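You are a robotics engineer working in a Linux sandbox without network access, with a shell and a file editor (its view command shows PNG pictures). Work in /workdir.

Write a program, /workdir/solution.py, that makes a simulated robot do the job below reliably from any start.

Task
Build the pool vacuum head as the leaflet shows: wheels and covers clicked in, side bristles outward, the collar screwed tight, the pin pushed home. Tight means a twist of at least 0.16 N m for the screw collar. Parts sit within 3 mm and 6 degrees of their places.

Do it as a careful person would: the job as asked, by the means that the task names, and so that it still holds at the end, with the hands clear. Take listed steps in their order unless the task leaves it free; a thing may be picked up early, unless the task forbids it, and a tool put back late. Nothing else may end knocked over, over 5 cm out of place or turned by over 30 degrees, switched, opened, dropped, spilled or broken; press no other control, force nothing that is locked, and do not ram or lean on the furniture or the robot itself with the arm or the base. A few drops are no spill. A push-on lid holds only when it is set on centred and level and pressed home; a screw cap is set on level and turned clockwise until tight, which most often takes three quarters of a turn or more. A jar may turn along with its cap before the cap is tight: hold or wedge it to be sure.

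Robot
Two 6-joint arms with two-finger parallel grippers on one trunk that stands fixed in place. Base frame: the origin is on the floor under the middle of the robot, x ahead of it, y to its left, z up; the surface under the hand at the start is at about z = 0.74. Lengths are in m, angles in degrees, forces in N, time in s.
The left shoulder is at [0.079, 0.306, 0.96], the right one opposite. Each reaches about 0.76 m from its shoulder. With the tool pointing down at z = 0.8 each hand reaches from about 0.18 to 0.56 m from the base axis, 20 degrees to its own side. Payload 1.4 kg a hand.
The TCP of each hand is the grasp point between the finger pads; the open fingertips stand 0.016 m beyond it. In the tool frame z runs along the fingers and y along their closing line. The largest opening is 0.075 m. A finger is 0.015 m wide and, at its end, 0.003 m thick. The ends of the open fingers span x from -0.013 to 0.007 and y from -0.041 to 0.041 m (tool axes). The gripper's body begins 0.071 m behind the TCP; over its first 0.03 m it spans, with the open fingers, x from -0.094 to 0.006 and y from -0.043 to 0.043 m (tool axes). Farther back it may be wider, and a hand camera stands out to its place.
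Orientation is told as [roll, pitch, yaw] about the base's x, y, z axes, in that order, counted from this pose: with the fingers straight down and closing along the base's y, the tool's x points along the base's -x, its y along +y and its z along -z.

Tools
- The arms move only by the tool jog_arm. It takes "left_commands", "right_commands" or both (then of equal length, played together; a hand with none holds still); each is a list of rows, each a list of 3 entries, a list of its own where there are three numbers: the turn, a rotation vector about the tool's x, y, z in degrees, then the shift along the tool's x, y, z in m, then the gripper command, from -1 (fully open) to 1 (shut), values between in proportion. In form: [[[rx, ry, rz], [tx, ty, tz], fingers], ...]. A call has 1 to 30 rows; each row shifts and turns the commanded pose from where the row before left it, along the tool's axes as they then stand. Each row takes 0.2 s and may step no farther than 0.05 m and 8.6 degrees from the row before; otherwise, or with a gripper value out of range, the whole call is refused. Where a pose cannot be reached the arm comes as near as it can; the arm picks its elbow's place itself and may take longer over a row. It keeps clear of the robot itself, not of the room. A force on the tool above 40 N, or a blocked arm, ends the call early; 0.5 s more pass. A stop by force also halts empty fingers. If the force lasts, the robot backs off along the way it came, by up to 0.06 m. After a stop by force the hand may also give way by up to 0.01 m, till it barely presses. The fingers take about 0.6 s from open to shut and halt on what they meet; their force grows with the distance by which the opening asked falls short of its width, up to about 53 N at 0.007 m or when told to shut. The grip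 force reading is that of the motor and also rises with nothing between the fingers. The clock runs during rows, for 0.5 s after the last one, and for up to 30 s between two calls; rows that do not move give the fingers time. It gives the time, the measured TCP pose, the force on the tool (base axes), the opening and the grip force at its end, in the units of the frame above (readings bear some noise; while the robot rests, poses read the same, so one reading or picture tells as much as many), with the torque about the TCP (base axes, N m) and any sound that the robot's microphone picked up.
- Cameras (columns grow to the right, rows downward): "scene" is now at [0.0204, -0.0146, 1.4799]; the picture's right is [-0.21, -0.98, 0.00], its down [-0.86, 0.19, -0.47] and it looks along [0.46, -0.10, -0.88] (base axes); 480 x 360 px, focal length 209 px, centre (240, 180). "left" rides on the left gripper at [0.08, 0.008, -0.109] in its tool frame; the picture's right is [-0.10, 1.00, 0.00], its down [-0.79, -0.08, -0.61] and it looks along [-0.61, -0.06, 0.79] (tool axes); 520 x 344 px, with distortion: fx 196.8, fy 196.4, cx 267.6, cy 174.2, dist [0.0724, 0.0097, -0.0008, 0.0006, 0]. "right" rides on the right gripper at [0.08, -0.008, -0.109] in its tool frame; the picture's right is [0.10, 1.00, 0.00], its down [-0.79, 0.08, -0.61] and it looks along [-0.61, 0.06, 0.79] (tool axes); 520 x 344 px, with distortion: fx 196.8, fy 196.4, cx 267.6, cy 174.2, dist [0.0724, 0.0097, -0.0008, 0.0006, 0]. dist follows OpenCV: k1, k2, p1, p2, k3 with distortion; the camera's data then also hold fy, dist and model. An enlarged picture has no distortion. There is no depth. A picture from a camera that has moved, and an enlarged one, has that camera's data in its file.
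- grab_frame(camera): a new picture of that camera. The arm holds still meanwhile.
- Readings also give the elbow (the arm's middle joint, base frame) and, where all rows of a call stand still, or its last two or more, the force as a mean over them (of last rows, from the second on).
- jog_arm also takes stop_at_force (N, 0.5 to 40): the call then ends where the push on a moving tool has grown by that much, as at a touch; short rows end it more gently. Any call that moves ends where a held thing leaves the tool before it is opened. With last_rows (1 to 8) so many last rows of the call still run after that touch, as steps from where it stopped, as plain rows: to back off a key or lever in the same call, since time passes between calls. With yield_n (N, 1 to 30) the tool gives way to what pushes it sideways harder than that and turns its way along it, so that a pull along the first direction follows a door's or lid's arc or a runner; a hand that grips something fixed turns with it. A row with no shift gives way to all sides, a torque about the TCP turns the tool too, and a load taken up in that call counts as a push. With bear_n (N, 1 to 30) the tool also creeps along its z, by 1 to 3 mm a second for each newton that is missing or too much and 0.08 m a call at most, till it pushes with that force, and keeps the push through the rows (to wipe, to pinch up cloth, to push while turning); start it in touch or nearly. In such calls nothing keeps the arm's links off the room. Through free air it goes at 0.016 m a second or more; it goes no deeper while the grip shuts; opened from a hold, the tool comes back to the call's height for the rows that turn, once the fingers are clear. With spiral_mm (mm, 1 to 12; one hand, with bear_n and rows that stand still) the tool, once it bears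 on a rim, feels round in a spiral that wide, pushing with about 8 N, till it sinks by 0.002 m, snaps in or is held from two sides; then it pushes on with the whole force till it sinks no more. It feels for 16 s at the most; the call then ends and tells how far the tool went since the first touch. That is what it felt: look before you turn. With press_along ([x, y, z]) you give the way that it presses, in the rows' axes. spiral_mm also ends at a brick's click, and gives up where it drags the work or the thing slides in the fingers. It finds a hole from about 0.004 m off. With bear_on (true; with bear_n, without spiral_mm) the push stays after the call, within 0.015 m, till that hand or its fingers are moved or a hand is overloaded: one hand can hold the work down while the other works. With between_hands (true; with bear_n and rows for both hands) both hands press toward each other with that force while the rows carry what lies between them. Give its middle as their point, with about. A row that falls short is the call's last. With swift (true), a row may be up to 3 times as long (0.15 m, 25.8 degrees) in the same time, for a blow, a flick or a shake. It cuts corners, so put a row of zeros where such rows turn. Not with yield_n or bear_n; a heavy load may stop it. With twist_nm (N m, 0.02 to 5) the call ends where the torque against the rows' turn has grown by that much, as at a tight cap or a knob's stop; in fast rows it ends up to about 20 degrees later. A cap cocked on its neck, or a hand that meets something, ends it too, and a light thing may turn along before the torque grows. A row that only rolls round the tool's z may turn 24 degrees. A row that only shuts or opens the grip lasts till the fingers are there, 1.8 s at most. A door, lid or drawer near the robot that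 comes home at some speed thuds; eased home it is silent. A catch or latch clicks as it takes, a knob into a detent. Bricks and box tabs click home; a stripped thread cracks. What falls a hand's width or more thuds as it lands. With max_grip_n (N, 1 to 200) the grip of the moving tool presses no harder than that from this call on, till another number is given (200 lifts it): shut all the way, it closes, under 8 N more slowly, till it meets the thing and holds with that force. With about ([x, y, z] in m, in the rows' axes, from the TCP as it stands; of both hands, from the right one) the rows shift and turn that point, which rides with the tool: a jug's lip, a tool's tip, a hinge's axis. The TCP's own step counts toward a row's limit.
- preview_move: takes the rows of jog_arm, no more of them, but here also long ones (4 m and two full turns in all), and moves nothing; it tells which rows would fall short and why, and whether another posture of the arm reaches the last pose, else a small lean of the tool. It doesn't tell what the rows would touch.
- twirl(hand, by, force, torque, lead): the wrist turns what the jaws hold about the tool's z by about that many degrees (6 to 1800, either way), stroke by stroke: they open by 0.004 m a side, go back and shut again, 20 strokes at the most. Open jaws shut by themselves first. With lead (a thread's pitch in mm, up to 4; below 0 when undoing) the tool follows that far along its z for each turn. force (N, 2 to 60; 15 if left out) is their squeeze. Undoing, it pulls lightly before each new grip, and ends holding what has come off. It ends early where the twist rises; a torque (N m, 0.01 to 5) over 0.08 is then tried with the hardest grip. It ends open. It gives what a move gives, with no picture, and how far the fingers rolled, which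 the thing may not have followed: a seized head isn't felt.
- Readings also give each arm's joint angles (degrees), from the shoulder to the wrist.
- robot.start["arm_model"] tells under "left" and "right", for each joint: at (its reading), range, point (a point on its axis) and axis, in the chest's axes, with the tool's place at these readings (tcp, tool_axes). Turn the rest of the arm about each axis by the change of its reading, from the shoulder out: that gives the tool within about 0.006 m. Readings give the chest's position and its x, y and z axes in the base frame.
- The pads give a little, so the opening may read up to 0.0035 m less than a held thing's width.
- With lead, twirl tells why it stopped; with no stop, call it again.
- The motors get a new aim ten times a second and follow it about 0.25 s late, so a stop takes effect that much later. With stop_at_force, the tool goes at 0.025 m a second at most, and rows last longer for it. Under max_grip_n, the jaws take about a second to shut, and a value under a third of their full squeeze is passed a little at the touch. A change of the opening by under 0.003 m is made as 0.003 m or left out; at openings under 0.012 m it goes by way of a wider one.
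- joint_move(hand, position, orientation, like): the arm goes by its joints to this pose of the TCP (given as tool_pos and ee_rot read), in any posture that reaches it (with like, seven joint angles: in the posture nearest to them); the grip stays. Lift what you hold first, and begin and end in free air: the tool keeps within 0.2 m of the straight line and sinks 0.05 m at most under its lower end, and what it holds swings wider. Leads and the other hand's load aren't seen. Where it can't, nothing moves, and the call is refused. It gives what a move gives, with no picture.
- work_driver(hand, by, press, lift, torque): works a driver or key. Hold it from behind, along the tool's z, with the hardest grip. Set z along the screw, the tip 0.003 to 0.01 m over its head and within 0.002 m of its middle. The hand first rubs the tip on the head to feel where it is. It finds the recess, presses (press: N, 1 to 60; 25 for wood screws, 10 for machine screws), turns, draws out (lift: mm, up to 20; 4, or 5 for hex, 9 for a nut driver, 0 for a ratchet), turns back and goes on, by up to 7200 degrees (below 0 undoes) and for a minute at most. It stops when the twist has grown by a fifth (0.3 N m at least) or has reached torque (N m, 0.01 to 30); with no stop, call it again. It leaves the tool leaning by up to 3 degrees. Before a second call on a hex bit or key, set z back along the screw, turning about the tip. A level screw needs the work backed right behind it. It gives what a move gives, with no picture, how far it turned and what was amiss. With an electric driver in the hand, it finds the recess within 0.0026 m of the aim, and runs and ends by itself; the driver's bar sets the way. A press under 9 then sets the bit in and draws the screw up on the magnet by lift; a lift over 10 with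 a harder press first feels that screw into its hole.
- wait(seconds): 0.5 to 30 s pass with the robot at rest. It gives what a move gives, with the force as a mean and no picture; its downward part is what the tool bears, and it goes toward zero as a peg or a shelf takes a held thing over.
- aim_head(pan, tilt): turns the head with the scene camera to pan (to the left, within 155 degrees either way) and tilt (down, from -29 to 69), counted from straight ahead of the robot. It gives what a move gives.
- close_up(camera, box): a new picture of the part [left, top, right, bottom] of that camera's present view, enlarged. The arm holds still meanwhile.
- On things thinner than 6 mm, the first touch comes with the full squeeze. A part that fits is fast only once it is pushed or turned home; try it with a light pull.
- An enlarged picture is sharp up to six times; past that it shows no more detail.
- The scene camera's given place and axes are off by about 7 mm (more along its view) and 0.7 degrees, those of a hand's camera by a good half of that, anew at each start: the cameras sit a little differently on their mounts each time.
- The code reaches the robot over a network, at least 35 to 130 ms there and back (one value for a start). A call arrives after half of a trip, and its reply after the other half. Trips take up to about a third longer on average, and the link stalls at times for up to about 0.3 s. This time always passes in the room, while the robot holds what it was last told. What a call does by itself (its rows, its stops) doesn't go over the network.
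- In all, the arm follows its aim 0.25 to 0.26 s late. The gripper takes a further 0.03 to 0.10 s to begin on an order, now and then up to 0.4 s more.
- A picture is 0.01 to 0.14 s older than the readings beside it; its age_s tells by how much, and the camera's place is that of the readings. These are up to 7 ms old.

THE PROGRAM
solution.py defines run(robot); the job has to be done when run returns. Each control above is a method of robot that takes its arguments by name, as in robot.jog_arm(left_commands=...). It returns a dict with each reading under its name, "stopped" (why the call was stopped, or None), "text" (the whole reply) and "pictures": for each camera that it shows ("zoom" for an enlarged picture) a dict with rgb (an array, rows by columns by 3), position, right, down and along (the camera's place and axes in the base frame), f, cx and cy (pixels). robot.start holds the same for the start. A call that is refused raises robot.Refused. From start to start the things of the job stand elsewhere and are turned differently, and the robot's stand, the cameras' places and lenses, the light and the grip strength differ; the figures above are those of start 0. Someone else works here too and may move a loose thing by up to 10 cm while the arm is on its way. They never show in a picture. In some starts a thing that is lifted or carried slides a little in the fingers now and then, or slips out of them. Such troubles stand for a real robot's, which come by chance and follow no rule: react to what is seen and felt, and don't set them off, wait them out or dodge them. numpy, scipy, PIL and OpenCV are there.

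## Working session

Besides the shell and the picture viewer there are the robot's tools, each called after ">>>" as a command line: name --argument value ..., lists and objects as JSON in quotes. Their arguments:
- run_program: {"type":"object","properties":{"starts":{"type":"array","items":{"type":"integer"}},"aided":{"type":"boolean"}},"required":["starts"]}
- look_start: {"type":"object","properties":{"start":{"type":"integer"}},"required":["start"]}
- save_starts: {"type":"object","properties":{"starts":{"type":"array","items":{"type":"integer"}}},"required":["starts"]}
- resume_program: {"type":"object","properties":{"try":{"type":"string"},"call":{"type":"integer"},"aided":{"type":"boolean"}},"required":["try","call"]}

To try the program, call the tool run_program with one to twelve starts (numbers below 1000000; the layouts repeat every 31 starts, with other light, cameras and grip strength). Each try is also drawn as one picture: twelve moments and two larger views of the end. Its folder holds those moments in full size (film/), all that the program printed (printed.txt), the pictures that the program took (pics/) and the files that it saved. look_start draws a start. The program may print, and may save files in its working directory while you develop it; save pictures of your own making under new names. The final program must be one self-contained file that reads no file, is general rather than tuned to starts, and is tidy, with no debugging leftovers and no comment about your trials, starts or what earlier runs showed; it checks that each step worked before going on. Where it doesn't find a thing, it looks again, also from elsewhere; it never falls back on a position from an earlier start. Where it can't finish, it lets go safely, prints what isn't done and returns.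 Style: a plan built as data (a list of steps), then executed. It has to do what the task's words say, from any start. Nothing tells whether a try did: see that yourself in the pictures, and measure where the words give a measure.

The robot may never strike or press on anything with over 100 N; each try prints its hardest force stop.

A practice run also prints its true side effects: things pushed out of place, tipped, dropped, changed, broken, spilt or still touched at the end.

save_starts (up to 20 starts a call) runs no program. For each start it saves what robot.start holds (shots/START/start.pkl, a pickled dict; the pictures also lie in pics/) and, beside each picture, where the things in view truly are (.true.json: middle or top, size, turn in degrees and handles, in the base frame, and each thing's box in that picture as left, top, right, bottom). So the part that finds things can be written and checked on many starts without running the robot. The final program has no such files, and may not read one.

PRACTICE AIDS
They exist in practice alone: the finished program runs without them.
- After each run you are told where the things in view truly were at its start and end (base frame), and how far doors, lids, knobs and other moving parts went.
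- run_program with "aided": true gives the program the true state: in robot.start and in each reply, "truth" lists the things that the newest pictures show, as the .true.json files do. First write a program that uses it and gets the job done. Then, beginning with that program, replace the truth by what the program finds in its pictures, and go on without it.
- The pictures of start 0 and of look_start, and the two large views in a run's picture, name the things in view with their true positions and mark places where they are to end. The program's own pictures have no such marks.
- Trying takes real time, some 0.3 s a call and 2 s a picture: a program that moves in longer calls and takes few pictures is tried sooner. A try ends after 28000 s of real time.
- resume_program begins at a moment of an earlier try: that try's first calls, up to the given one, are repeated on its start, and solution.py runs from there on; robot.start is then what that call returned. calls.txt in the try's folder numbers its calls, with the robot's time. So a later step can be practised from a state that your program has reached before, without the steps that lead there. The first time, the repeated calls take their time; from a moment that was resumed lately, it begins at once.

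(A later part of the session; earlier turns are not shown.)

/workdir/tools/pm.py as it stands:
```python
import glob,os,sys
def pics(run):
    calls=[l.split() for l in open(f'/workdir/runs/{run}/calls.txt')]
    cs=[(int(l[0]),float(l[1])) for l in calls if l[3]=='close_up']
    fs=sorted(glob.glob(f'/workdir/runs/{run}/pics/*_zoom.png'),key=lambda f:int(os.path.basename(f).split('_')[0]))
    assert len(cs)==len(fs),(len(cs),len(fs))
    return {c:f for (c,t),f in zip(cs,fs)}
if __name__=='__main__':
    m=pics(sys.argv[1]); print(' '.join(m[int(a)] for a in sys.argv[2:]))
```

View /workdir/tmp/m.png

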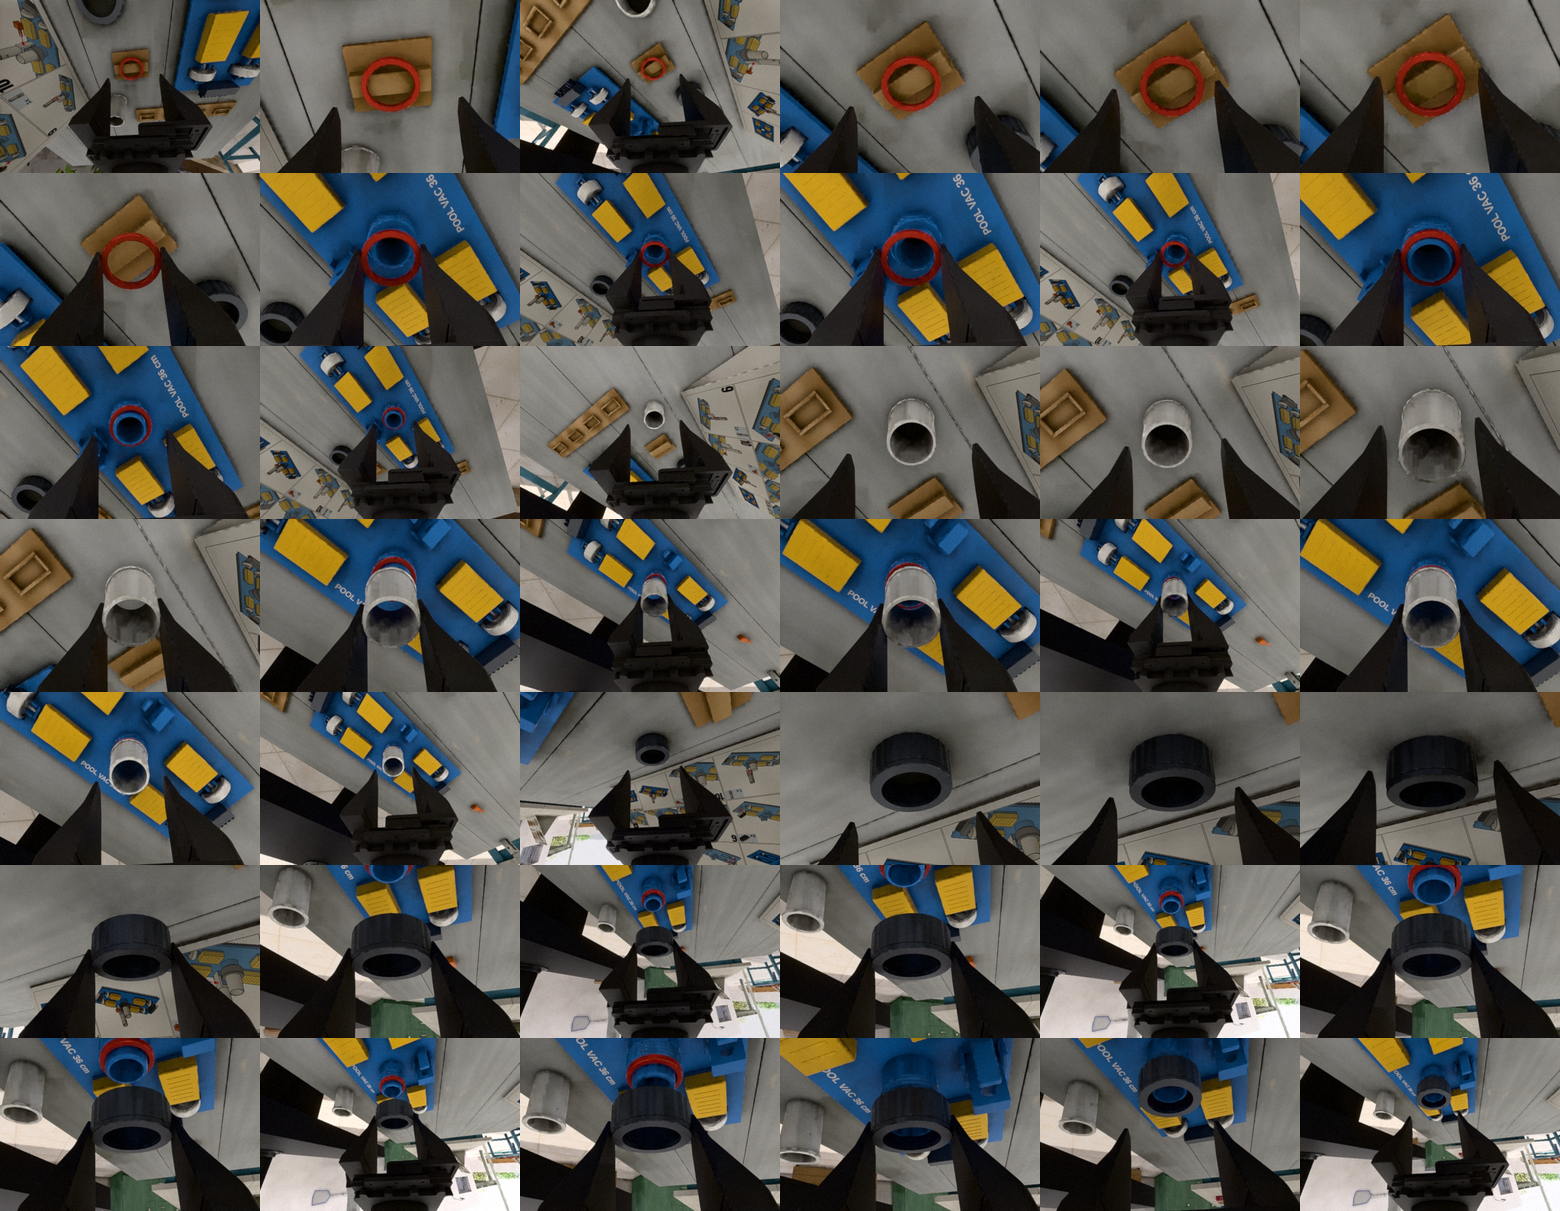

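```bash
cd /workdir; nproc; for d in runs/03[3-7]*; do f=$(ls -tr $d/pics | head -1); l=$(ls -tr $d/pics | tail -1); echo "$d calls=$(wc -l < $d/calls.txt) sol=$(stat -c %y $d/solution.py | cut -c12-19) firstpic=$(stat -c %y $d/pics/$f | cut -c12-19) lastpic=$(stat -c %y $d/pics/$l | cut -c12-19) film=$(stat -c %y $d/film.png | cut -c12-19)"; done; ls -la --time-style=full-iso tmp/final_036.py; ls runs | awk -F_ '{c[$1]++} END{for(k in c) print k, c[k]}' | sort | tr '\n' ';'
```

```text
2
runs/035_start256 calls=889 sol=21:07:00 firstpic=00:00:00 lastpic=00:00:00 film=00:00:00
runs/037_start268 calls=1214 sol=21:53:37 firstpic=00:00:00 lastpic=00:00:00 film=00:00:00
runs/037_start270 calls=1186 sol=21:53:38 firstpic=00:00:00 lastpic=00:00:00 film=00:00:00
runs/037_start272 calls=1466 sol=21:53:19 firstpic=00:00:00 lastpic=00:00:00 film=00:00:00
runs/037_start274 calls=1283 sol=21:53:13 firstpic=00:00:00 lastpic=00:00:00 film=00:00:00
runs/037_start275 calls=1579 sol=21:53:17 firstpic=00:00:00 lastpic=00:00:00 film=00:00:00
runs/037_start276 calls=1195 sol=21:52:54 firstpic=00:00:00 lastpic=00:00:00 film=00:00:00
runs/037_start278 calls=1263 sol=21:52:54 firstpic=00:00:00 lastpic=00:00:00 film=00:00:00
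runs/037_start282 calls=1183 sol=21:53:16 firstpic=00:00:00 lastpic=00:00:00 film=00:00:00
runs/037_start287 calls=1290 sol=21:52:53 firstpic=00:00:00 lastpic=00:00:00 film=00:00:00
runs/037_start297 calls=1140 sol=21:52:51 firstpic=00:00:00 lastpic=00:00:00 film=00:00:00
-rw-r--r-- 1 agent agent 128694 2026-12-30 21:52:25.800134730 +0000 tmp/final_036.py
002 1;003 1;004 1;005 4;006 3;007 2;008 3;009 12;010 2;011 2;012 4;013 6;014 6;015 4;016 8;017 10;018 1;019 5;020 6;021 10;022 1;023 1;024 8;025 8;026 8;027 12;028 12;030 12;032 12;035 1;037 10;
```

```bash
cd /workdir && cat src/e_bench.py; cat runs/037_start282/pics/$(basename $(python tools/pm.py 037_start282 883) .png).json; grep -n "def picture" -A22 src/d_arm.py
```

```text
# ---------------------------------------------------------------- what is where

def leaflet_shape():
    """The room that the leaflet takes up behind the deck."""
    s = Shape()
    for i in range(6):
        s.box((255 + 15 * i, 420), (-225, 225), (0, 50 + 50 * i), False)
    return s


def shoulders_shape():
    """The room that the robot's own shoulders and neck take up."""
    s = Shape()
    for y in (-300, 0, 300):
        s.drum(70, 900, 1080, at=(60 * bool(y), y))
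    return s


def berth_shape(radius, top):
    """The room that is kept clear around a tall part, which is easily knocked over."""
    s = Shape()
    s.drum(radius, 0, top)
    return s


LEAFLET = leaflet_shape()
BERTHS = {FORK: berth_shape(29, 70), SWIVEL: berth_shape(27, 33)}
WIDE_BERTHS = {FORK: berth_shape(48, 95), SWIVEL: berth_shape(35, 45)}
UNSEEN = block_shape(300, 700, 124)                     # the room in which the tallest part may stand
SHOULDERS = shoulders_shape(), pose()
TRUNK = block_shape(160, 450, 80), pose([0.01, 0, 0.82])


def level(T):
    return turned(T, turn_onto(T[:3, 2], UP))


def grounded(T):
    """The deck's pose T, set flat on the table."""
    return shifted(level(T), UP * (TABLE + PLATE - T[2, 3]))


def apart(A, B):
    return norm((A - B)[:2, 3])


@dataclass(eq=False)
class Thing:
    kind: Kind
    T: np.ndarray
    askew: bool = False                                 # it does not lie in its usual way
    tried: tuple = ()                                   # the hand's attitudes in which it has been reached for


class Bench:
    """The deck, the parts fitted to it (in its frame) and the loose things on the table."""

    def __init__(self, robot):
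        self.robot, self.deck, self.middle = robot, None, None
        self.correction = pose()                        # of the scene camera's given place
        self.fitted, self.loose, self.mistaken, self.carried = [], [], [], None

    def mounted(self, deck, without=None):
        return [(t.kind.shape, deck @ t.T) for t in self.fitted if t is not without]

    def assembly(self, without=None):
        return [(DECK.shape, self.deck)] + self.mounted(self.deck, without)

    def solids(self, without=None, near=None):
        things = [(t.kind.shape, t.T) for t in self.loose if t is not without]
        return [(s, T) for s, T in self.assembly(without) + things
                if near is None or apart(T, near) < (0.3 if s in (DECK.shape, TRAY.shape) else 0.15)]

    def obstacles(self, without=None, berths=BERTHS):
        tall = [(berths[t.kind], level(t.T)) for t in self.loose
                if t is not without and t.kind in berths and t.T[2, 2] > 0.9]
        return self.solids(without) + tall + [(LEAFLET, pose(self.middle)), SHOULDERS]

    def airspace(self):
        """What a hand on its way keeps off, with all the room that the fork may take up if it has not been found."""
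        unseen = [(UNSEEN, pose(self.middle + [0.1, 0, 0]))] * self.missing(FORK)
        return self.obstacles(berths=WIDE_BERTHS) + [TRUNK] + unseen

    def top(self):
        return max(apply(T, np.vstack(shape.corners))[:, 2].max() for shape, T in self.assembly())

    def on_table(self, P, inset=0.0):
        x, y = np.moveaxis(P[..., :2] - self.middle[:2], -1, 0)
        return ((x > inset - 0.195) & (x < 0.42 - inset) & (abs(y) < 0.645 - inset)
                & ((x < 0.265 - inset) | (abs(y) > 0.235 + inset)))

    def sunk(self, thing):
        """By how much a thing seems to lie in the table or in the deck's plate."""
        x, y, _ = apply(inv(self.deck), thing.T[:3, 3])
        depth = TABLE - thing.kind.bottom(thing.T)
        return max(0, depth, min(depth + PLATE, 8 * MM) * (abs(x) < 0.06 and abs(y) < 0.165))

    def missing(self, kind):
        return max(1, len(kind.seats)) - sum(t.kind is kind for t in self.loose + self.fitted) - (self.carried is kind)

    def mistakes(self, kind, T):
        """How often such a part was taken to be about there, and then was not."""
        return sum(k is kind and apart(T, M) < 0.025 for k, M in self.mistaken)

    def find_deck(self, pic):
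        """The deck's pose in a picture of the whole table, and how well it fits."""
        P = pic.ground(TABLE + PLATE)
        ahead = ((abs(P[..., 0] - 0.42) < 0.32) & (abs(P[..., 1]) < 0.5)).astype(np.float32)
        guesses = [DECK.lying(rz(a * DEG), *pic.on_plane(u, UP * (TABLE + PLATE))[:2])
                   for u in blobs(pic, DECK, ahead, 1) for a in range(-40, 41, 2)]
        if not guesses:
            return None, 0.0
        T = search(DECK_PLATE, 'blue', guesses, pic, (), 0.14)[0][1]
        info = belief((10, 10, 8 if self.deck is None else 0.3), (0.2, 0.2, 5))
        T = fit(DECK_PLATE, T, [pic], info, self.mounted(T), (10, 6, 3), tone='blue')[0]
        return fit(DECK.shape, T, [pic], info, self.mounted(T), (3, 2))

    def overview(self):
        """Finds the deck and the loose things with the scene camera."""
        pic = mosaic(self.robot)
        pic.T = self.correction @ pic.T
        T, quality = self.find_deck(pic)
        note('overview', '%.2f' % quality, None if self.deck is None or T is None else offset(self.deck, T) / np.repeat([MM, DEG], 3))  # DEV
        if self.deck is None:
            if quality < 0.2:
                raise Trouble('the deck is not in sight')
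            self.correction, self.middle = grounded(T) @ inv(T), np.array([*T[:2, 3], TABLE])
            pic.T = self.correction @ pic.T
        if quality >= 0.2:
            self.deck = grounded(T)
        self.survey(pic, [], pose(self.middle), 2.0)

    def survey(self, pic, hand, around, radius):
        """Finds anew all the loose things that the picture shows within that radius."""
        P = pic.ground(TABLE + 0.015)
        free = self.on_table(P) & (np.linalg.norm(P[..., :2] - around[:2, 3], axis=2) < radius)
        self.loose = [t for t in self.loose if apart(t.T, around) > radius - 0.02 or t.askew
                      or t.kind in (TRAY, STAND) and hand
                      or share_seen(t.kind.shape, t.T, pic, hand + self.solids(t, t.T)) < 0.7]
        for shape, T in hand + self.assembly():
            free &= cv2.dilate(pic.cover(shape, T), np.ones((5, 5))) == 0
        for kinds in ([FORK], [SWIVEL], [COLLAR], [TRAY], [RING, COVER, PIN], [STAND], [BRUSH, WEIGHT, WHEEL]):
            kinds = [kind for kind in kinds if self.missing(kind) > 0]
            unclaimed = free.copy()
            for thing in self.loose:
                if thing.kind not in (TRAY, STAND) or STAND in kinds:
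                    unclaimed &= cv2.dilate(pic.cover(thing.kind.shape, thing.T), np.ones((5, 5))) == 0
            found = [f for kind in kinds for f in self.candidates(kind, pic, hand, unclaimed.astype(np.float32))]
            for score, kind, T in sorted(found, key=lambda f: f[1].plain - f[0]):
                if (self.missing(kind) > 0 and score > kind.plain and not self.taken(kind, T, pic)
                        and self.mistakes(kind, T) < (2 if hand else 1)):
                    self.loose.append(Thing(kind, kind.like(T, self.deck)))
                    dev_fit('survey', kind.name, score, T)  # DEV

    def candidates(self, kind, pic, hand, free):
        middle = kind.lying(np.eye(3), 0, 0)[2, 3] - TABLE
        heights = {FORK: (0.02, 0.06, 0.11), SWIVEL: (0.01, 0.055)}.get(kind, [middle])
        for u in blobs(pic, kind, free, 14 if kind.tone in ('white', 'grey', 'dark') else 3 + self.missing(kind)):
            places = [pic.on_plane(u, UP * (TABLE + h)) for h in heights]
            guesses = [T for p in places for T in kind.guesses(*p[:2], {TRAY: 5, FORK: 30}.get(kind, 15), bool(hand))]
            others = hand + [(t.kind.shape, t.T) for t in self.loose
                             if t.kind in (FORK, SWIVEL) and apart(t.T, guesses[0]) < 0.2]
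            score, T = match(kind, guesses, pic, others, {TRAY: 0.13, FORK: 0.04}.get(kind, 0.025))[0]
            if share_seen(kind.shape, T, pic, others) > 0.35:
                yield score, kind, T

    def taken(self, kind, T, pic):
        """Whether another thing already accounts for that place or for that part of the picture."""
        mask = pic.cover(kind.shape, T)
        return any(apart(T, t.T) < 0.024 or (mask & pic.cover(t.kind.shape, t.T)).sum() > 0.6 * mask.sum()
                   for t in self.loose if (t.kind.tone == 'card') == (kind.tone == 'card'))

    def match_fallen(self, kind, pic, u, hand):
        """The best poses of a part that lies in any way, on the table or on the deck, about that pixel."""
        x, y, _ = apply(inv(self.deck), pic.on_plane(u, UP * (TABLE + PLATE + 0.015)))
        floor = PLATE + 3 * MM if abs(x) < 0.075 and abs(y) < 0.18 else 0
        rests = [kind.lying(R, 0, 0, floor) for R in kind.tumbles()]
        guesses = [pose(pic.on_plane(u, T[:3, 3]), T[:3, :3]) for T in rests]
        others = hand + [(t.kind.shape, t.T) for t in self.loose if t.kind in BERTHS]
        return match(kind, guesses, pic, others, 0.04 if kind is FORK else 0.022, 8, belief(7, 10))

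    def suspects(self, kind, pic, hand, around):
        """The places at which the picture may show a part that fell about there, the likeliest first."""
        free = self.on_table(pic.ground(TABLE + 0.015), 8 * MM) & self.on_table(pic.ground(TABLE), 8 * MM)
        fitted = [(t.kind.shape, self.deck @ t.T) for t in self.fitted if t.kind.tone == kind.tone]
        for shape, T in hand + fitted + [(t.kind.shape, t.T) for t in self.loose if t.kind in PARTS]:
            free &= cv2.dilate(pic.cover(shape, T), np.ones((5, 5))) == 0
        found = [self.match_fallen(kind, pic, u, hand)[0] for u in blobs(pic, kind, free.astype(np.float32), 6)]
        note('suspects', [(round(s, 2), np.round(T[:3, 3] * 1e3).tolist()) for s, T in found])  # DEV
        found.sort(key=lambda f: 3 * apart(f[1], around) + 0.5 * self.mistakes(kind, f[1]) - f[0])
        return [T for score, T in found if score > 0.85 * kind.plain and self.on_table(T[:3, 3], 8 * MM)
                and not self.accounted_for(kind, T) and self.mistakes(kind, T) < 4]

    def accounted_for(self, kind, T):
        known = [(t.kind, t.T) for t in self.loose] + [(t.kind, self.deck @ t.T) for t in self.fitted]
        return any(k.tone == kind.tone and norm((T - M)[:3, 3]) < (24 if k is COLLAR else 12) * MM for k, M in known)

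    def identify(self, kind, point, views):
        """Measures a fallen part in whole and enlarged pictures from several sides; False if it is not there."""
        others, pics = self.solids(near=pose(point)), [close for _, close in views]

        def fitted(T):
            """The pictures' places are a little off, so each gets a last fit of its own."""
            T = fit(kind.shape, T, pics, belief(10, 10), others, (8, 5, 4, 3))[0]
            fits = [(*measure(kind.shape, T, [pic], belief(1.5, 1), others), pic) for pic in pics]
            score = np.mean([rating(kind, *found, others) for found in fits])
            edges = sum(len(visible(kind.shape, own, pic, others)[0])
                        * (likeness(kind.shape, kind.tone, own, pic, others)[0, 0, 0] - 0.3 + 0.008 * T[2, 2])
                        for own, _, pic in fits)
            return score - max(0, TABLE - kind.bottom(T) - 4 * MM) / 0.01, edges, T
        starts = search_views(kind, point, [wide for wide, _ in views], [], 0.04 if kind is FORK else 0.026)[:12]
        T = max(map(fitted, starts), key=lambda f: f[0])[2]
        found = [fitted(T @ pose(R=R)) for R in FLIPS + spins('y', (90, 270)) * (kind is PIN)]
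        score, _, T = max((f for f in found if f[0] > max(f[0] for f in found) - 0.15), key=lambda f: f[1])
        for pic in pics: dev_fit('fallen', kind.name, score, T, pic, kind.shape, others)  # DEV
        if score < 0.9 * kind.plain or self.accounted_for(kind, T):
            return False
        self.loose.append(Thing(kind, T, askew=True))
        return True

    def inspect(self, arm, thing, rough=False):
        """Measures a loose thing with the hand's camera; False if it is not there."""
        kind, hand = thing.kind, [(hand_shape(arm.opening), arm.T)]
        others, poses = hand + self.solids(thing, thing.T), [thing.T]
        if rough:
            wide = arm.picture()
            guesses = poses if thing.askew else kind.guesses(*thing.T[:2, 3], 12)
            poses = [T for _, T in match(kind, guesses, wide, hand, 0.03, 5)]
        close = arm.picture(poses[0][:3, 3], 1.7 if kind is FORK else 2.5)
        if rough and kind is BRUSH:
            poses += [match(kind, [poses[0] @ pose(R=R)], close, others, 0.013)[0][1] for R in FLIPS[1:]]
        info = belief((5, 5, 3), (4, 4, 8) if kind is WHEEL or thing.askew else (1, 1, 8))
        expected = (lambda T: T) if thing.askew else kind.settled

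        def best_fit(starts):
            found = [fit(kind.shape, T, [close], info, others, (4, 2, 1, 0.6), expected(T)) for T in starts]
            return max(found, key=lambda f: rating(kind, *f, close, others))[0]
        T = best_fit(poses)
        if rough and kind is WHEEL:                     # its outline is much the same for many ways of its axle
            T = best_fit([T] + [pose(T[:3, 3], guess[:3, :3]) for guess in kind.guesses(0, 0, 15)])
        T, quality = measure_part(kind, T, close, info, others, expected(T))
        score = rating(kind, T, quality, close, others)
        dev_fit('inspect', kind.name, (score, quality), T, close, kind.shape, others)  # DEV
        if quality < 0.22 or score < 0.7 * kind.plain:
            return False
        if rough and kind is COVER:
            T = hollow_down(T, close, others)
        thing.T = kind.like(T, thing.T)
        thing.askew |= kind in (BRUSH, COVER) and T[2, 2] < 0
        if rough:
            self.check_neighbours(wide, hand, thing)
        return True

    def check_neighbours(self, pic, hand, thing):
        for other in self.loose:
            if other is not thing and apart(other.T, thing.T) < 0.16:
                others = hand + self.solids(other, other.T)
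                if share_seen(other.kind.shape, other.T, pic, others) > 0.7:
                    score, T = match(other.kind, [other.T], pic, hand, 0.025)[0]
                    if score > other.kind.plain:
                        other.T = T

    def sight_deck(self, pics, hand, reach, calibrated=True):
        """The deck's pose, within reach of where it was, in a whole and an enlarged picture; and how well it fits."""
        dev_deck(self, pics, hand, reach)  # DEV
        others, T, r = hand + self.mounted(self.deck), self.deck, reach / MM
        info = belief((r / 2, r / 2, 1), (0.4, 0.4, r / 6)) if calibrated else belief(r / 2, r / 8)
        for reaches in [(30, 20), (12, 8), (5, 3)][reach <= 20 * MM:]:
            T = Outline(DECK.shape, T, pics[:1], others, 'blue').fit(T, info, reaches, grounded(self.deck))[0]
        T = Outline(DECK.shape, T, pics, others, gap=8).best([self.deck, T], belief(6, 2), 4, 0.005)[0]
        T, quality = fit(DECK.shape, T, pics, belief(5, 2), others, (1.2, 0.7))
        dev_fit('deck', 'deck', quality, T, pics[-1], DECK.shape, others)  # DEV
        afloat = abs(T[2, 3] - TABLE - PLATE) > 5 * MM or T[2, 2] < np.cos(2.5 * DEG)
        return T, 0.0 if calibrated and afloat else quality

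    def glimpse_deck(self, pic, hand):
        """The same from an enlarged picture alone, for when the hand has hardly moved."""
        others, info = hand + self.mounted(self.deck), belief((3, 3, 0.5), (0.15, 0.15, 1))
        T = Outline(DECK.shape, self.deck, [pic], others, gap=7).best([self.deck], info, 3, 0.005, self.deck)[0]
        T, quality = fit(DECK.shape, T, [pic], info, others, (1.2, 0.6), self.deck)
        dev_fit('deck', 'glimpse', quality, T, pic, DECK.shape, others)  # DEV
        return T, quality
{"position": [0.4214, 0.1698, 0.9493], "right": [0.9497, -0.3081, -0.0569], "down": [-0.0796, -0.4133, 0.9071], "along": [-0.303, -0.8569, -0.4171], "f": 208.8, "cx": 262.8, "cy": 174.9, "age_s": 0.04}207:    def picture(self, around=None, zoom=2.2):
208-        """The camera's whole view, or the part around a point, enlarged."""
209-        camera, size = self.T @ self.mount, np.array(self.lens['rgb'].shape[1::-1])
210-        box, distance = [2, 0, size[0] - 2, size[1]], (camera[2, 3] - TABLE) / max(0.6, -camera[2, 2])
211-        if around is not None:
212-            point = apply(inv(camera), around)
213-            u = point[:2] / max(0.05, point[2])
214-            u = u * (1 + self.lens['dist'][0] * (u @ u)) * self.lens['f'] + [self.lens['cx'], self.lens['cy']]
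215-            corner = np.clip(u - size / zoom / 2, 0, size - size / zoom)
216-            box = np.r_[corner, corner + size / zoom]
217-        reply = self.robot.close_up(camera=self.side, box=[int(v) for v in box])
218-        self.listen(reply)
219-        return Picture(reply['pictures']['zoom'], camera, distance)
220-
221-    def send(self, aims, **options):
222-        """Commands these joint angles, one a row. The robot rounds rows, so each makes up for the one before."""
223-        rows = []
224-        for self.aim in np.clip(aims, self.chain.limits[0] + 0.005, self.chain.limits[1] - 0.005):
225-            goal = self.chain.fk(self.aim)
226-            step = offset(self.sent, goal)
227-            for left in range(int(max(norm(step[3:]) / (8.4 * DEG), norm(step[:3]) / 0.049)) + 1, 0, -1):
228-                shift, turn = offset(pose(), inv(self.sent) @ goal).reshape(2, 3) / left
229-                rows.append([np.round(turn / DEG, 2).tolist(), np.round(shift, 4).tolist(), self.fingers])
```

```bash
cd /workdir && cat src/c_vision.py
```

```text
# ---------------------------------------------------------------- pictures

def ramp(v, lo, hi):
    return np.clip((v - lo) / (hi - lo), 0, 1)


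def given_pose(shot):
    axes = np.array([shot['right'], shot['down'], shot['along']]).T
    return pose(shot['position'], Rotation.from_matrix(axes).as_matrix())


class Picture:
    """A picture without distortion, taken from pose T, of things about `distance` away."""

    def __init__(self, shot, T, distance):
        self.rgb, self.f, self.T, self.distance = shot['rgb'], shot['f'], T, distance
        self.centre = np.array([shot['cx'], shot['cy']]) - 0.5
        self.size = np.array(self.rgb.shape[1::-1])
        self.image = cv2.GaussianBlur(self.rgb.astype(np.float32), (0, 0), 0.7)
        self.maps = {}

    def pixels(self, C):
        return C[..., :2] / np.maximum(C[..., 2:], 1e-3) * self.f + self.centre

    def project(self, P):
        return self.pixels(apply(inv(self.T), P))

    def rays(self, u):
        return np.concatenate([(u - self.centre) / self.f, np.ones_like(u[..., :1])], -1) @ self.T[:3, :3].T

    def on_plane(self, u, point, normal=UP):
        rays = self.rays(u)
        return self.T[:3, 3] + rays * (np.dot(point - self.T[:3, 3], normal) / (rays @ normal))[..., None]

    def ground(self, z):
        """For every pixel, the point at that height which it shows; far away where it looks over it."""
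        rays = self.rays(np.dstack(np.meshgrid(*(np.arange(n, dtype=float) for n in self.size))))
        return self.T[:3, 3] + rays * ((z - self.T[2, 3]) / np.minimum(rays[..., 2:], -0.01))

    def scale(self, point):
        """Pixels to the metre at that point."""
        return self.f / max(0.08, self.T[:3, 2] @ (point - self.T[:3, 3]))

    def grain(self):
        """Two maps that tell the direction of edges: cosine and sine of twice its angle, faded where there is none."""
        if 'grain' not in self.maps:
            soft = cv2.GaussianBlur(np.sqrt(self.image + 4) * 16, (0, 0), 0.9)
            gx, gy = cv2.Sobel(soft, -1, 1, 0) / 8, cv2.Sobel(soft, -1, 0, 1) / 8
            xx, yy, xy = (gx * gx).sum(2), (gy * gy).sum(2), (gx * gy).sum(2)
            self.maps['grain'] = (xx - yy) / (xx + yy + 30), 2 * xy / (xx + yy + 30)
        return self.maps['grain']

    def tone(self, name):
        """How well each pixel has the named colour (0 to 1), taking the table around it as a neutral grey."""
        if name not in self.maps:
            if 'relative' not in self.maps:
                small = cv2.resize(self.rgb, None, fx=0.125, fy=0.125, interpolation=cv2.INTER_AREA)
                plain = (np.ptp(small, axis=2) < 0.22 * small.max(2)) & (small.max(2) > 70)
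                small[~plain] = np.median(small[plain], 0) if plain.any() else 150
                ground = cv2.medianBlur(small, min(99, int(0.008 * self.f / self.distance) * 2 + 1))
                ground = cv2.resize(cv2.blur(ground.astype(np.float32), (3, 3)), tuple(self.size))
                r, g, b = cv2.split(np.log(self.image + 10) - np.log(ground + 10))
                self.maps['relative'] = g, r - g, g - b
            self.maps[name] = TONES[name](*self.maps['relative']).astype(np.float32)
        return self.maps[name]

    def cover(self, shape, T):
        """The pixels that the shape's solids cover."""
        mask = np.zeros(self.rgb.shape[:2], np.uint8)
        for corners in shape.corners:
            u = np.clip(self.project(apply(T, corners)), -4000, 4000)
            cv2.fillConvexPoly(mask, cv2.convexHull(np.round(u * 16).astype(np.int32)), 1, shift=4)
        return mask


def neutral(red, yellow):
    return ramp(np.hypot(red, yellow), 0.35, 0.2)


def deck_blue(light, red, yellow):
    return ramp(-red - yellow, 0.7, 1.0) * ramp(light, -1.5, -1.0)


TONES = {
    'blue': lambda light, red, yellow: ramp(-red - yellow, 0.35, 0.7),
    'navy': lambda light, red, yellow: ramp(-red - yellow, 0.35, 0.6) * (1 - deck_blue(light, red, yellow)),
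    'yellow': lambda light, red, yellow: ramp(yellow - red, 0.3, 0.55) * ramp(red, 0.6, 0.45) * ramp(yellow, 0, 0.3),
    'orange': lambda light, red, yellow: ramp(red, 0.38, 0.55) * ramp(yellow - 0.5 * red, -0.1, 0.1),
    'red': lambda light, red, yellow: ramp(red, 0.5, 0.8) * ramp(yellow - 0.5 * red, 0.1, -0.1),
    'card': lambda light, red, yellow: ramp(red + yellow, 0.3, 0.5) * ramp(red, 0.6, 0.45) * ramp(yellow, 1.0, 0.8),
    'white': lambda light, red, yellow: ramp(light, 0.03, 0.25) * neutral(red, yellow),
    'grey': lambda light, red, yellow: ramp(-red - yellow, 0.025, 0.065) * neutral(red, yellow) * ramp(light, -1.4, -1),
    'dark': lambda light, red, yellow: (ramp(-light - 2 * yellow, 0.3, 0.7) * ramp(red, 0.5, 0.3)
                                        * (1 - deck_blue(light, red, yellow))),
}


def in_view(shape, T, P, pic, others):
    """The indices of those of the shape's points P that the picture shows."""
    C = apply(inv(pic.T) @ T, P)
    u = pic.pixels(C)
    i = np.flatnonzero((C[:, 2] > 0.02) & (u > 3).all(1) & (u < pic.size - 4).all(1))
    for other, at in others:
        i = i[~other.hides(apply(inv(at) @ T, P[i]), apply(inv(at), pic.T[:3, 3]), 0.6 * MM)]
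    return i[~shape.hides(P[i], apply(inv(T), pic.T[:3, 3]))]


def visible(shape, T, pic, others=(), gap=5):
    """Edge points of the shape at T that the picture shows, gap pixels apart: points, pixels and normals there."""
    P, tangent = shape.samples(apply(inv(T), pic.T[:3, 3]), gap / pic.scale(T[:3, 3]))
    i, M = in_view(shape, T, P, pic, others), inv(pic.T) @ T
    C = apply(M, P)
    u = pic.pixels(C)
    t = (pic.pixels(C[i] + 1e-4 * tangent[i] @ M[:3, :3].T) - u[i]) * C[i, 2:] / (1e-4 * pic.f)
    length = np.linalg.norm(t, axis=1)
    keep = length > 0.2
    return P[i[keep]], u[i[keep]], t[keep, ::-1] * [-1, 1] / length[keep, None]


def read(image, u):
    return image[tuple(np.clip(np.round(u).astype(int), 0, np.array(image.shape[1::-1]) - 1).T[::-1])]


def window_sum(image, u, weights, reach):
    """For every shift within reach, the weighted sum of the image at the shifted pixels u."""
    if not len(u):
        return np.zeros((2 * reach + 1, 2 * reach + 1), np.float32)
    u = np.round(u).astype(int)
    lo, hi = u.min(0), u.max(0) + 1
    kernel = np.zeros((hi - lo)[::-1], np.float32)
    np.add.at(kernel, tuple((u - lo).T[::-1]), weights)
    patch = cv2.warpAffine(image, np.float32([[1, 0, reach - lo[0]], [0, 1, reach - lo[1]]]),
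                           tuple(hi - lo + 2 * reach), flags=cv2.INTER_NEAREST)
    return cv2.matchTemplate(patch, kernel, cv2.TM_CCORR)


def likeness(shape, tone, T, pic, others=(), reach=0):
    """For every shift within reach: how well the shape's edges, and the colour at its outline, suit the picture."""
    _, u, n = visible(shape, T, pic, others, 3)
    if len(u) < 8:
        return np.zeros((2, 2 * reach + 1, 2 * reach + 1))
    cos, sin = pic.grain()
    edges = (window_sum(cos, u, n[:, 0] ** 2 - n[:, 1] ** 2, reach) + window_sum(sin, u, 2 * n[:, 0] * n[:, 1], reach))
    mask = pic.cover(shape, T)
    inward = read(mask, u + 2 * n).astype(np.float32) - read(mask, u - 2 * n)
    colour = window_sum(pic.tone(tone), np.r_[u + 2 * n, u - 2 * n], np.r_[inward, -inward], reach)
    return np.array([edges / len(u), colour / max(8, abs(inward).sum())])


def search(shape, tone, guesses, pic, others, reach, normal=UP):
    """Slides each guessed pose by up to reach (m) in the plane of that normal; gives (score, pose), best first."""
    found = []
    for T in guesses:
        pixels = int(np.ceil(reach * pic.scale(T[:3, 3])))
        fall = np.linspace(-1, 1, 2 * pixels + 1) ** 2
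        score = likeness(shape, tone, T, pic, others, pixels).sum(0) - 0.04 * (fall + fall[:, None])
        shift = np.array(np.unravel_index(score.argmax(), score.shape)[::-1]) - pixels
        seen = visible(shape, T, pic, (), 12)[0]
        middle = apply(T, seen.mean(0)) if len(seen) else T[:3, 3]
        found.append((score.max(), shifted(T, pic.on_plane(pic.project(middle) + shift, middle, normal) - middle)))
    return sorted(found, key=lambda f: -f[0])


def search_views(kind, point, pics, others, reach):
    """The poses, within reach of the point and above the table, that suit several pictures best at once."""
    places, found = point + grid(*[np.linspace(-reach, reach, 25)] * 3), []
    shifts = [pic.project(places) - pic.project(point) for pic in pics]
    for R in kind.tumbles():
        scores = -50 * np.maximum(0, kind.lying(R, 0, 0, -3 * MM)[2, 3] - places[:, 2])
        for pic, shift in zip(pics, shifts):
            pixels = int(abs(shift).max()) + 1
            image = likeness(kind.shape, kind.tone, pose(point, R), pic, others, pixels).sum(0)
            scores += read(cv2.blur(cv2.dilate(image, np.ones((3, 3))), (3, 3)), shift + pixels)
        found.append((scores.max(), pose(places[scores.argmax()], R)))
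    return [T for _, T in sorted(found, key=lambda f: -f[0])]


def edge_marks(image, u, n, reach):
    """The strongest steps of colour along the normals n: their offsets in pixels and their strengths."""
    along = np.arange(-reach - 2, reach + 3, dtype=np.float32)
    steps = []
    for side in (-1.5, 0, 1.5):
        xy = ((u + side * n[:, ::-1] * [1, -1])[:, None] + along[:, None] * n[:, None]).astype(np.float32)
        v = cv2.remap(image, xy, None, cv2.INTER_LINEAR, borderMode=cv2.BORDER_REPLICATE).reshape(*xy.shape[:2], -1)
        steps.append((v[:, 2:] - v[:, :-2]) * 4 / np.sqrt(v.mean(1, keepdims=True) + 4))
    m = np.linalg.norm(sum(steps) / 3, axis=2) - 0.5 * np.linalg.norm(steps[0] - steps[2], axis=2)
    a, b, c = m[:, :-2], m[:, 1:-1], m[:, 2:]
    peak = np.where((b > a) & (b >= c) & (b > 1.6), b, 0)
    place = along[2:-2] + np.clip(0.5 * (a - c) / np.minimum(a - 2 * b + c, -1e-6), -0.5, 0.5)
    best = np.argsort(-peak * np.exp(-0.5 * (along[2:-2] / reach) ** 2), axis=1)[:, :4]
    return np.take_along_axis(place, best, 1), np.take_along_axis(peak, best, 1)


def choose_marks(residual, strength, sigma):
    """For each edge point the mark that suits it best: its residual and its weight."""
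    weight = strength / (strength + 5) * np.exp(-0.5 * (residual / sigma) ** 2)
    best = weight.argmax(1)[:, None]
    return np.take_along_axis(residual, best, 1)[:, 0], np.take_along_axis(weight, best, 1)[:, 0]


def slopes(pic, T, P, n):
    """The pixels of the shape's points P, and how a shift and a turn of the shape move them along their normals."""
    arms = P @ T[:3, :3].T
    C = apply(inv(pic.T), arms + T[:3, 3])
    g = np.c_[n, -(n * C[:, :2]).sum(1) / C[:, 2]] * (pic.f / C[:, 2:]) @ pic.T[:3, :3].T
    return pic.pixels(C), np.c_[g, np.cross(arms, g)]


def belief(shift, turn, R=np.eye(3)):
    """The information matrix of a pose that is known to so many mm and degrees along and about the axes R."""
    A = np.kron(np.eye(2), R)
    return A @ np.diag(np.r_[np.ones(3) * shift * MM, np.ones(3) * turn * DEG] ** -2) @ A.T


class Outline:
    """The edges of a shape that some pictures show from about the pose T; with a tone, its silhouette in that tone."""

    def __init__(self, shape, T, pics, others=(), tone=None, gap=5):
        self.views = []
        for pic in pics:
            P, u, n = visible(shape, T, pic, others, gap)
            if tone and len(P):
                mask = pic.cover(shape, T)
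                outer = read(mask, u + 2 * n) != read(mask, u - 2 * n)
                P, n = P[outer], n[outer]
            if len(P):
                self.views.append((pic, pic.tone(tone) * 80 + 20 if tone else pic.image, P, n))

    def best(self, starts, info, step, margin, prior=None):
        """The best fit from these starts, and from hops of `step` mm as long as they better it by the margin."""
        best = (starts[0], -1.0)
        for _ in range(5):
            found = max((self.fit(T, info, (3, 1.5, 0.8), prior) for T in starts), key=lambda f: f[1])
            if found[1] < best[1] + margin:
                break
            best, starts = found, [shifted(found[0], d * step * MM) for d in np.r_[np.eye(3), -np.eye(3)]]
        return best

    def fit(self, T, info, reaches, prior=None):
        """Moves the shape till its edges lie on those of the pictures, which are sought within the reaches (mm)
        in turn. Gives the pose and how well it fits (0 to 1)."""
        prior, quality = T if prior is None else prior, 0.0
        for reach in reaches if self.views else ():
            marks = []
            for pic, image, P, n in self.views:
                u, pixels = pic.project(apply(T, P)), max(2, round(reach * MM * pic.scale(apply(T, P.mean(0)))))
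                marks.append((pic, P, u, n, pixels, *edge_marks(image, u, n, pixels)))
            for share in np.geomspace(0.6, 0.25, 5):
                H, b, weights = info.copy(), info @ offset(T, prior), []
                for pic, P, u, n, pixels, place, strength in marks:
                    now, J = slopes(pic, T, P, n)
                    sigma = max(0.7, share * pixels)
                    residual, weight = choose_marks(place - ((now - u) * n).sum(1)[:, None], strength, sigma)
                    k = weight / (2 * sigma) ** 2
                    H += (J.T * k) @ J
                    b += J.T @ (k * residual)
                    weights.append(weight)
                T = moved(T, np.linalg.solve(H, b))
            quality = np.concatenate(weights).sum() / max(30, sum(map(len, weights)))
        return T, float(quality)


def fit(shape, T, pics, info, others=(), reaches=(3, 1.2, 0.5), prior=None, tone=None):
    """Fits the shape to the pictures, or to a tone in them; what it shows of itself is found anew halfway."""
    prior, half = T if prior is None else prior, (len(reaches) + 1) // 2
    for part in filter(None, (reaches[:half], reaches[half:])):
        T, quality = Outline(shape, T, pics, others, tone).fit(T, info, part, prior)
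    return T, quality


def measure(shape, T, pics, info, others, prior=None):
    """Fits the shape to the pictures from about T, taking care not to settle on a neighbouring edge."""
    prior = T if prior is None else prior
    T = Outline(shape, T, pics, others).best([T], info, 2.5, 0.04, prior)[0]
    return fit(shape, T, pics, info, others, (1.2, 0.6), prior)


def measure_part(kind, T, pic, info, others, prior):
    """The same for a part. The fork's legs have their edges in like places when it is turned a little."""
    best = measure(kind.shape, T, [pic], info, others, prior)
    for R in spins('z', (-12, 12)) * (kind is FORK):
        found = measure(kind.shape, T @ pose(R=R), [pic], info, others, prior @ pose(R=R))
        best = found if found[1] > best[1] + 0.04 else best
    return best


def blobs(pic, kind, free, count):
    """The pixels in the free part of the picture at which patches of the kind's tone stand out most."""
    size = (0.05 if kind is DECK else 0.008) * pic.f / pic.distance
    tone = pic.tone(kind.tone) + (0.7 * pic.tone('dark') if kind.tone == 'white' else 0)
    tone = cv2.medianBlur(tone, 5)
    if kind is not DECK:
        tone = cv2.morphologyEx(tone, cv2.MORPH_TOPHAT, np.ones((int(9 * size),) * 2))
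    tone = cv2.GaussianBlur(tone * free, (0, 0), size)
    rows, columns = np.nonzero((tone > 0.1) & (tone == cv2.dilate(tone, np.ones((int(size * 2) * 2 + 1,) * 2))))
    peaks = []
    for u in np.c_[columns, rows][np.argsort(-tone[rows, columns])].astype(float):
        if len(peaks) < count and all(norm(u - other) > 2.5 * size for other in peaks):
            peaks.append(u)
    return peaks


def bristliness(T, pic, others):
    """How well a brush at T suits the picture in where it is navy or striped, and where plain."""
    total = 0.0
    for row, bristly in BRUSH_ROWS:
        u = pic.project(apply(T, row[in_view(BRUSH.shape, T, row, pic, others)]))
        if len(u) > 8:
            stripes = np.median(abs(np.diff(np.log(read(pic.image, u).mean(1) + 10))))
            seen = max(ramp(stripes, 0.06, 0.12), read(pic.tone('navy'), u).mean())
            total += len(u) / len(row) * (seen - 0.5 if bristly else -seen)
    return total / 4


def hollow_down(T, pic, others):
    """The cover's pose T or its flip, by whether the face in view is hollow, with a rim that is lighter than what it
    surrounds. T as it is where neither face shows well."""
    facing = unit(apply(inv(T), pic.T[:3, 3]))[2]
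    rim, inside = (np.vstack([np.linspace([c * (18.4 - inset), -22, 7.5], [c * (18.4 - inset), 22, 7.5], 15)
                              for c in SIGNS]) * [MM, MM, np.sign(facing) * MM] for inset in (1.7, 4.8))
    seen = in_view(COVER.shape, T, inside, pic, others)
    if abs(facing) < 0.4 or len(seen) < 12:
        return T
    rim, inside = (np.log(read(pic.image, pic.project(apply(T, P[seen]))).sum(1) + 30) for P in (rim, inside))
    note('hollow', '%.2f %.2f' % (facing, np.mean(rim - inside)))  # DEV
    wrong = np.mean(rim - inside) > 0.11 if facing > 0 else np.mean(rim - inside) < 0.04
    return T @ pose(R=FLIPS[3]) if wrong else T


def one_sidedness(shape, T, pic, others):
    """Up to 1 where only the shape's edges of one direction are in the picture, as when it is laid along a seam."""
    _, u, n = visible(shape, T, pic, others, 3)
    cos, sin = pic.grain()
    shown = read(cos, u) * (n[:, 0] ** 2 - n[:, 1] ** 2) + read(sin, u) * 2 * n[:, 0] * n[:, 1]
    return ramp(eigvalsh((n.T * shown) @ n, n.T @ n + 1e-6 * np.eye(2))[0], 0.27, 0.08)


def rating(kind, T, quality, pic, others):
    """How plainly the picture shows the thing at T: by the fit, the edges, the outline's colour and the inside's."""
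    edges, outline = likeness(kind.shape, kind.tone, T, pic, others).ravel()
    inside = cv2.mean(pic.tone(kind.tone), pic.cover(kind.shape, T))[0]
    return float(quality + edges + 0.5 * outline + 0.5 * inside - 0.6 * one_sidedness(kind.shape, T, pic, others)
                 + (kind is BRUSH and bristliness(T, pic, others)))


def match(kind, guesses, pic, others, reach, tries=3, info=belief((6, 6, 2), (1, 1, 10))):
    """The best poses of a thing that lies within reach of one of the guesses: (rating, pose), best first."""
    found = []
    for _, T in search(kind.shape, kind.tone, guesses, pic, others, reach)[:tries]:
        T, quality = fit(kind.shape, T, [pic], info, others, (5, 3, 2))
        found.append((rating(kind, T, quality, pic, others), T))
    return sorted(found, key=lambda f: -f[0])


def share_seen(shape, T, pic, others):
    """The share of the shape's edges that neither other things nor the picture's border cut off."""
    eye = apply(inv(T), pic.T[:3, 3])
    points = shape.samples(eye, 4 / pic.scale(T[:3, 3]))[0]
    return len(visible(shape, T, pic, others, 4)[0]) / max(1, (~shape.hides(points, eye)).sum())


def mosaic(robot):
    """The scene camera's view of the table, enlarged piece by piece and matched in brightness."""
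    robot.aim_head(pan=0, tilt=60)
    whole = robot.grab_frame(camera='scene')['pictures']['scene']['rgb'].astype(np.float32)
    height, width = whole.shape[0] // 4, whole.shape[1] // 4
    shots, tiles = [], []
    for top, left in grid(np.arange(2) * height + whole.shape[0] * 5 // 18, np.arange(4) * width).tolist():
        shots.append(robot.close_up(camera='scene', box=[left, top, left + width, top + height])['pictures']['zoom'])
        small = cv2.resize(shots[-1]['rgb'], (width, height), interpolation=cv2.INTER_AREA)
        gain = np.median((whole[top:top + height, left:left + width] + 5) / (small + 5.0), (0, 1))
        tiles.append(np.clip(shots[-1]['rgb'] * gain, 0, 255).astype(np.uint8))
    shot = dict(shots[0], rgb=np.vstack([np.hstack(tiles[:4]), np.hstack(tiles[4:])]))
    return Picture(shot, given_pose(shot), (shot['position'][2] - TABLE) * 1.15)
```

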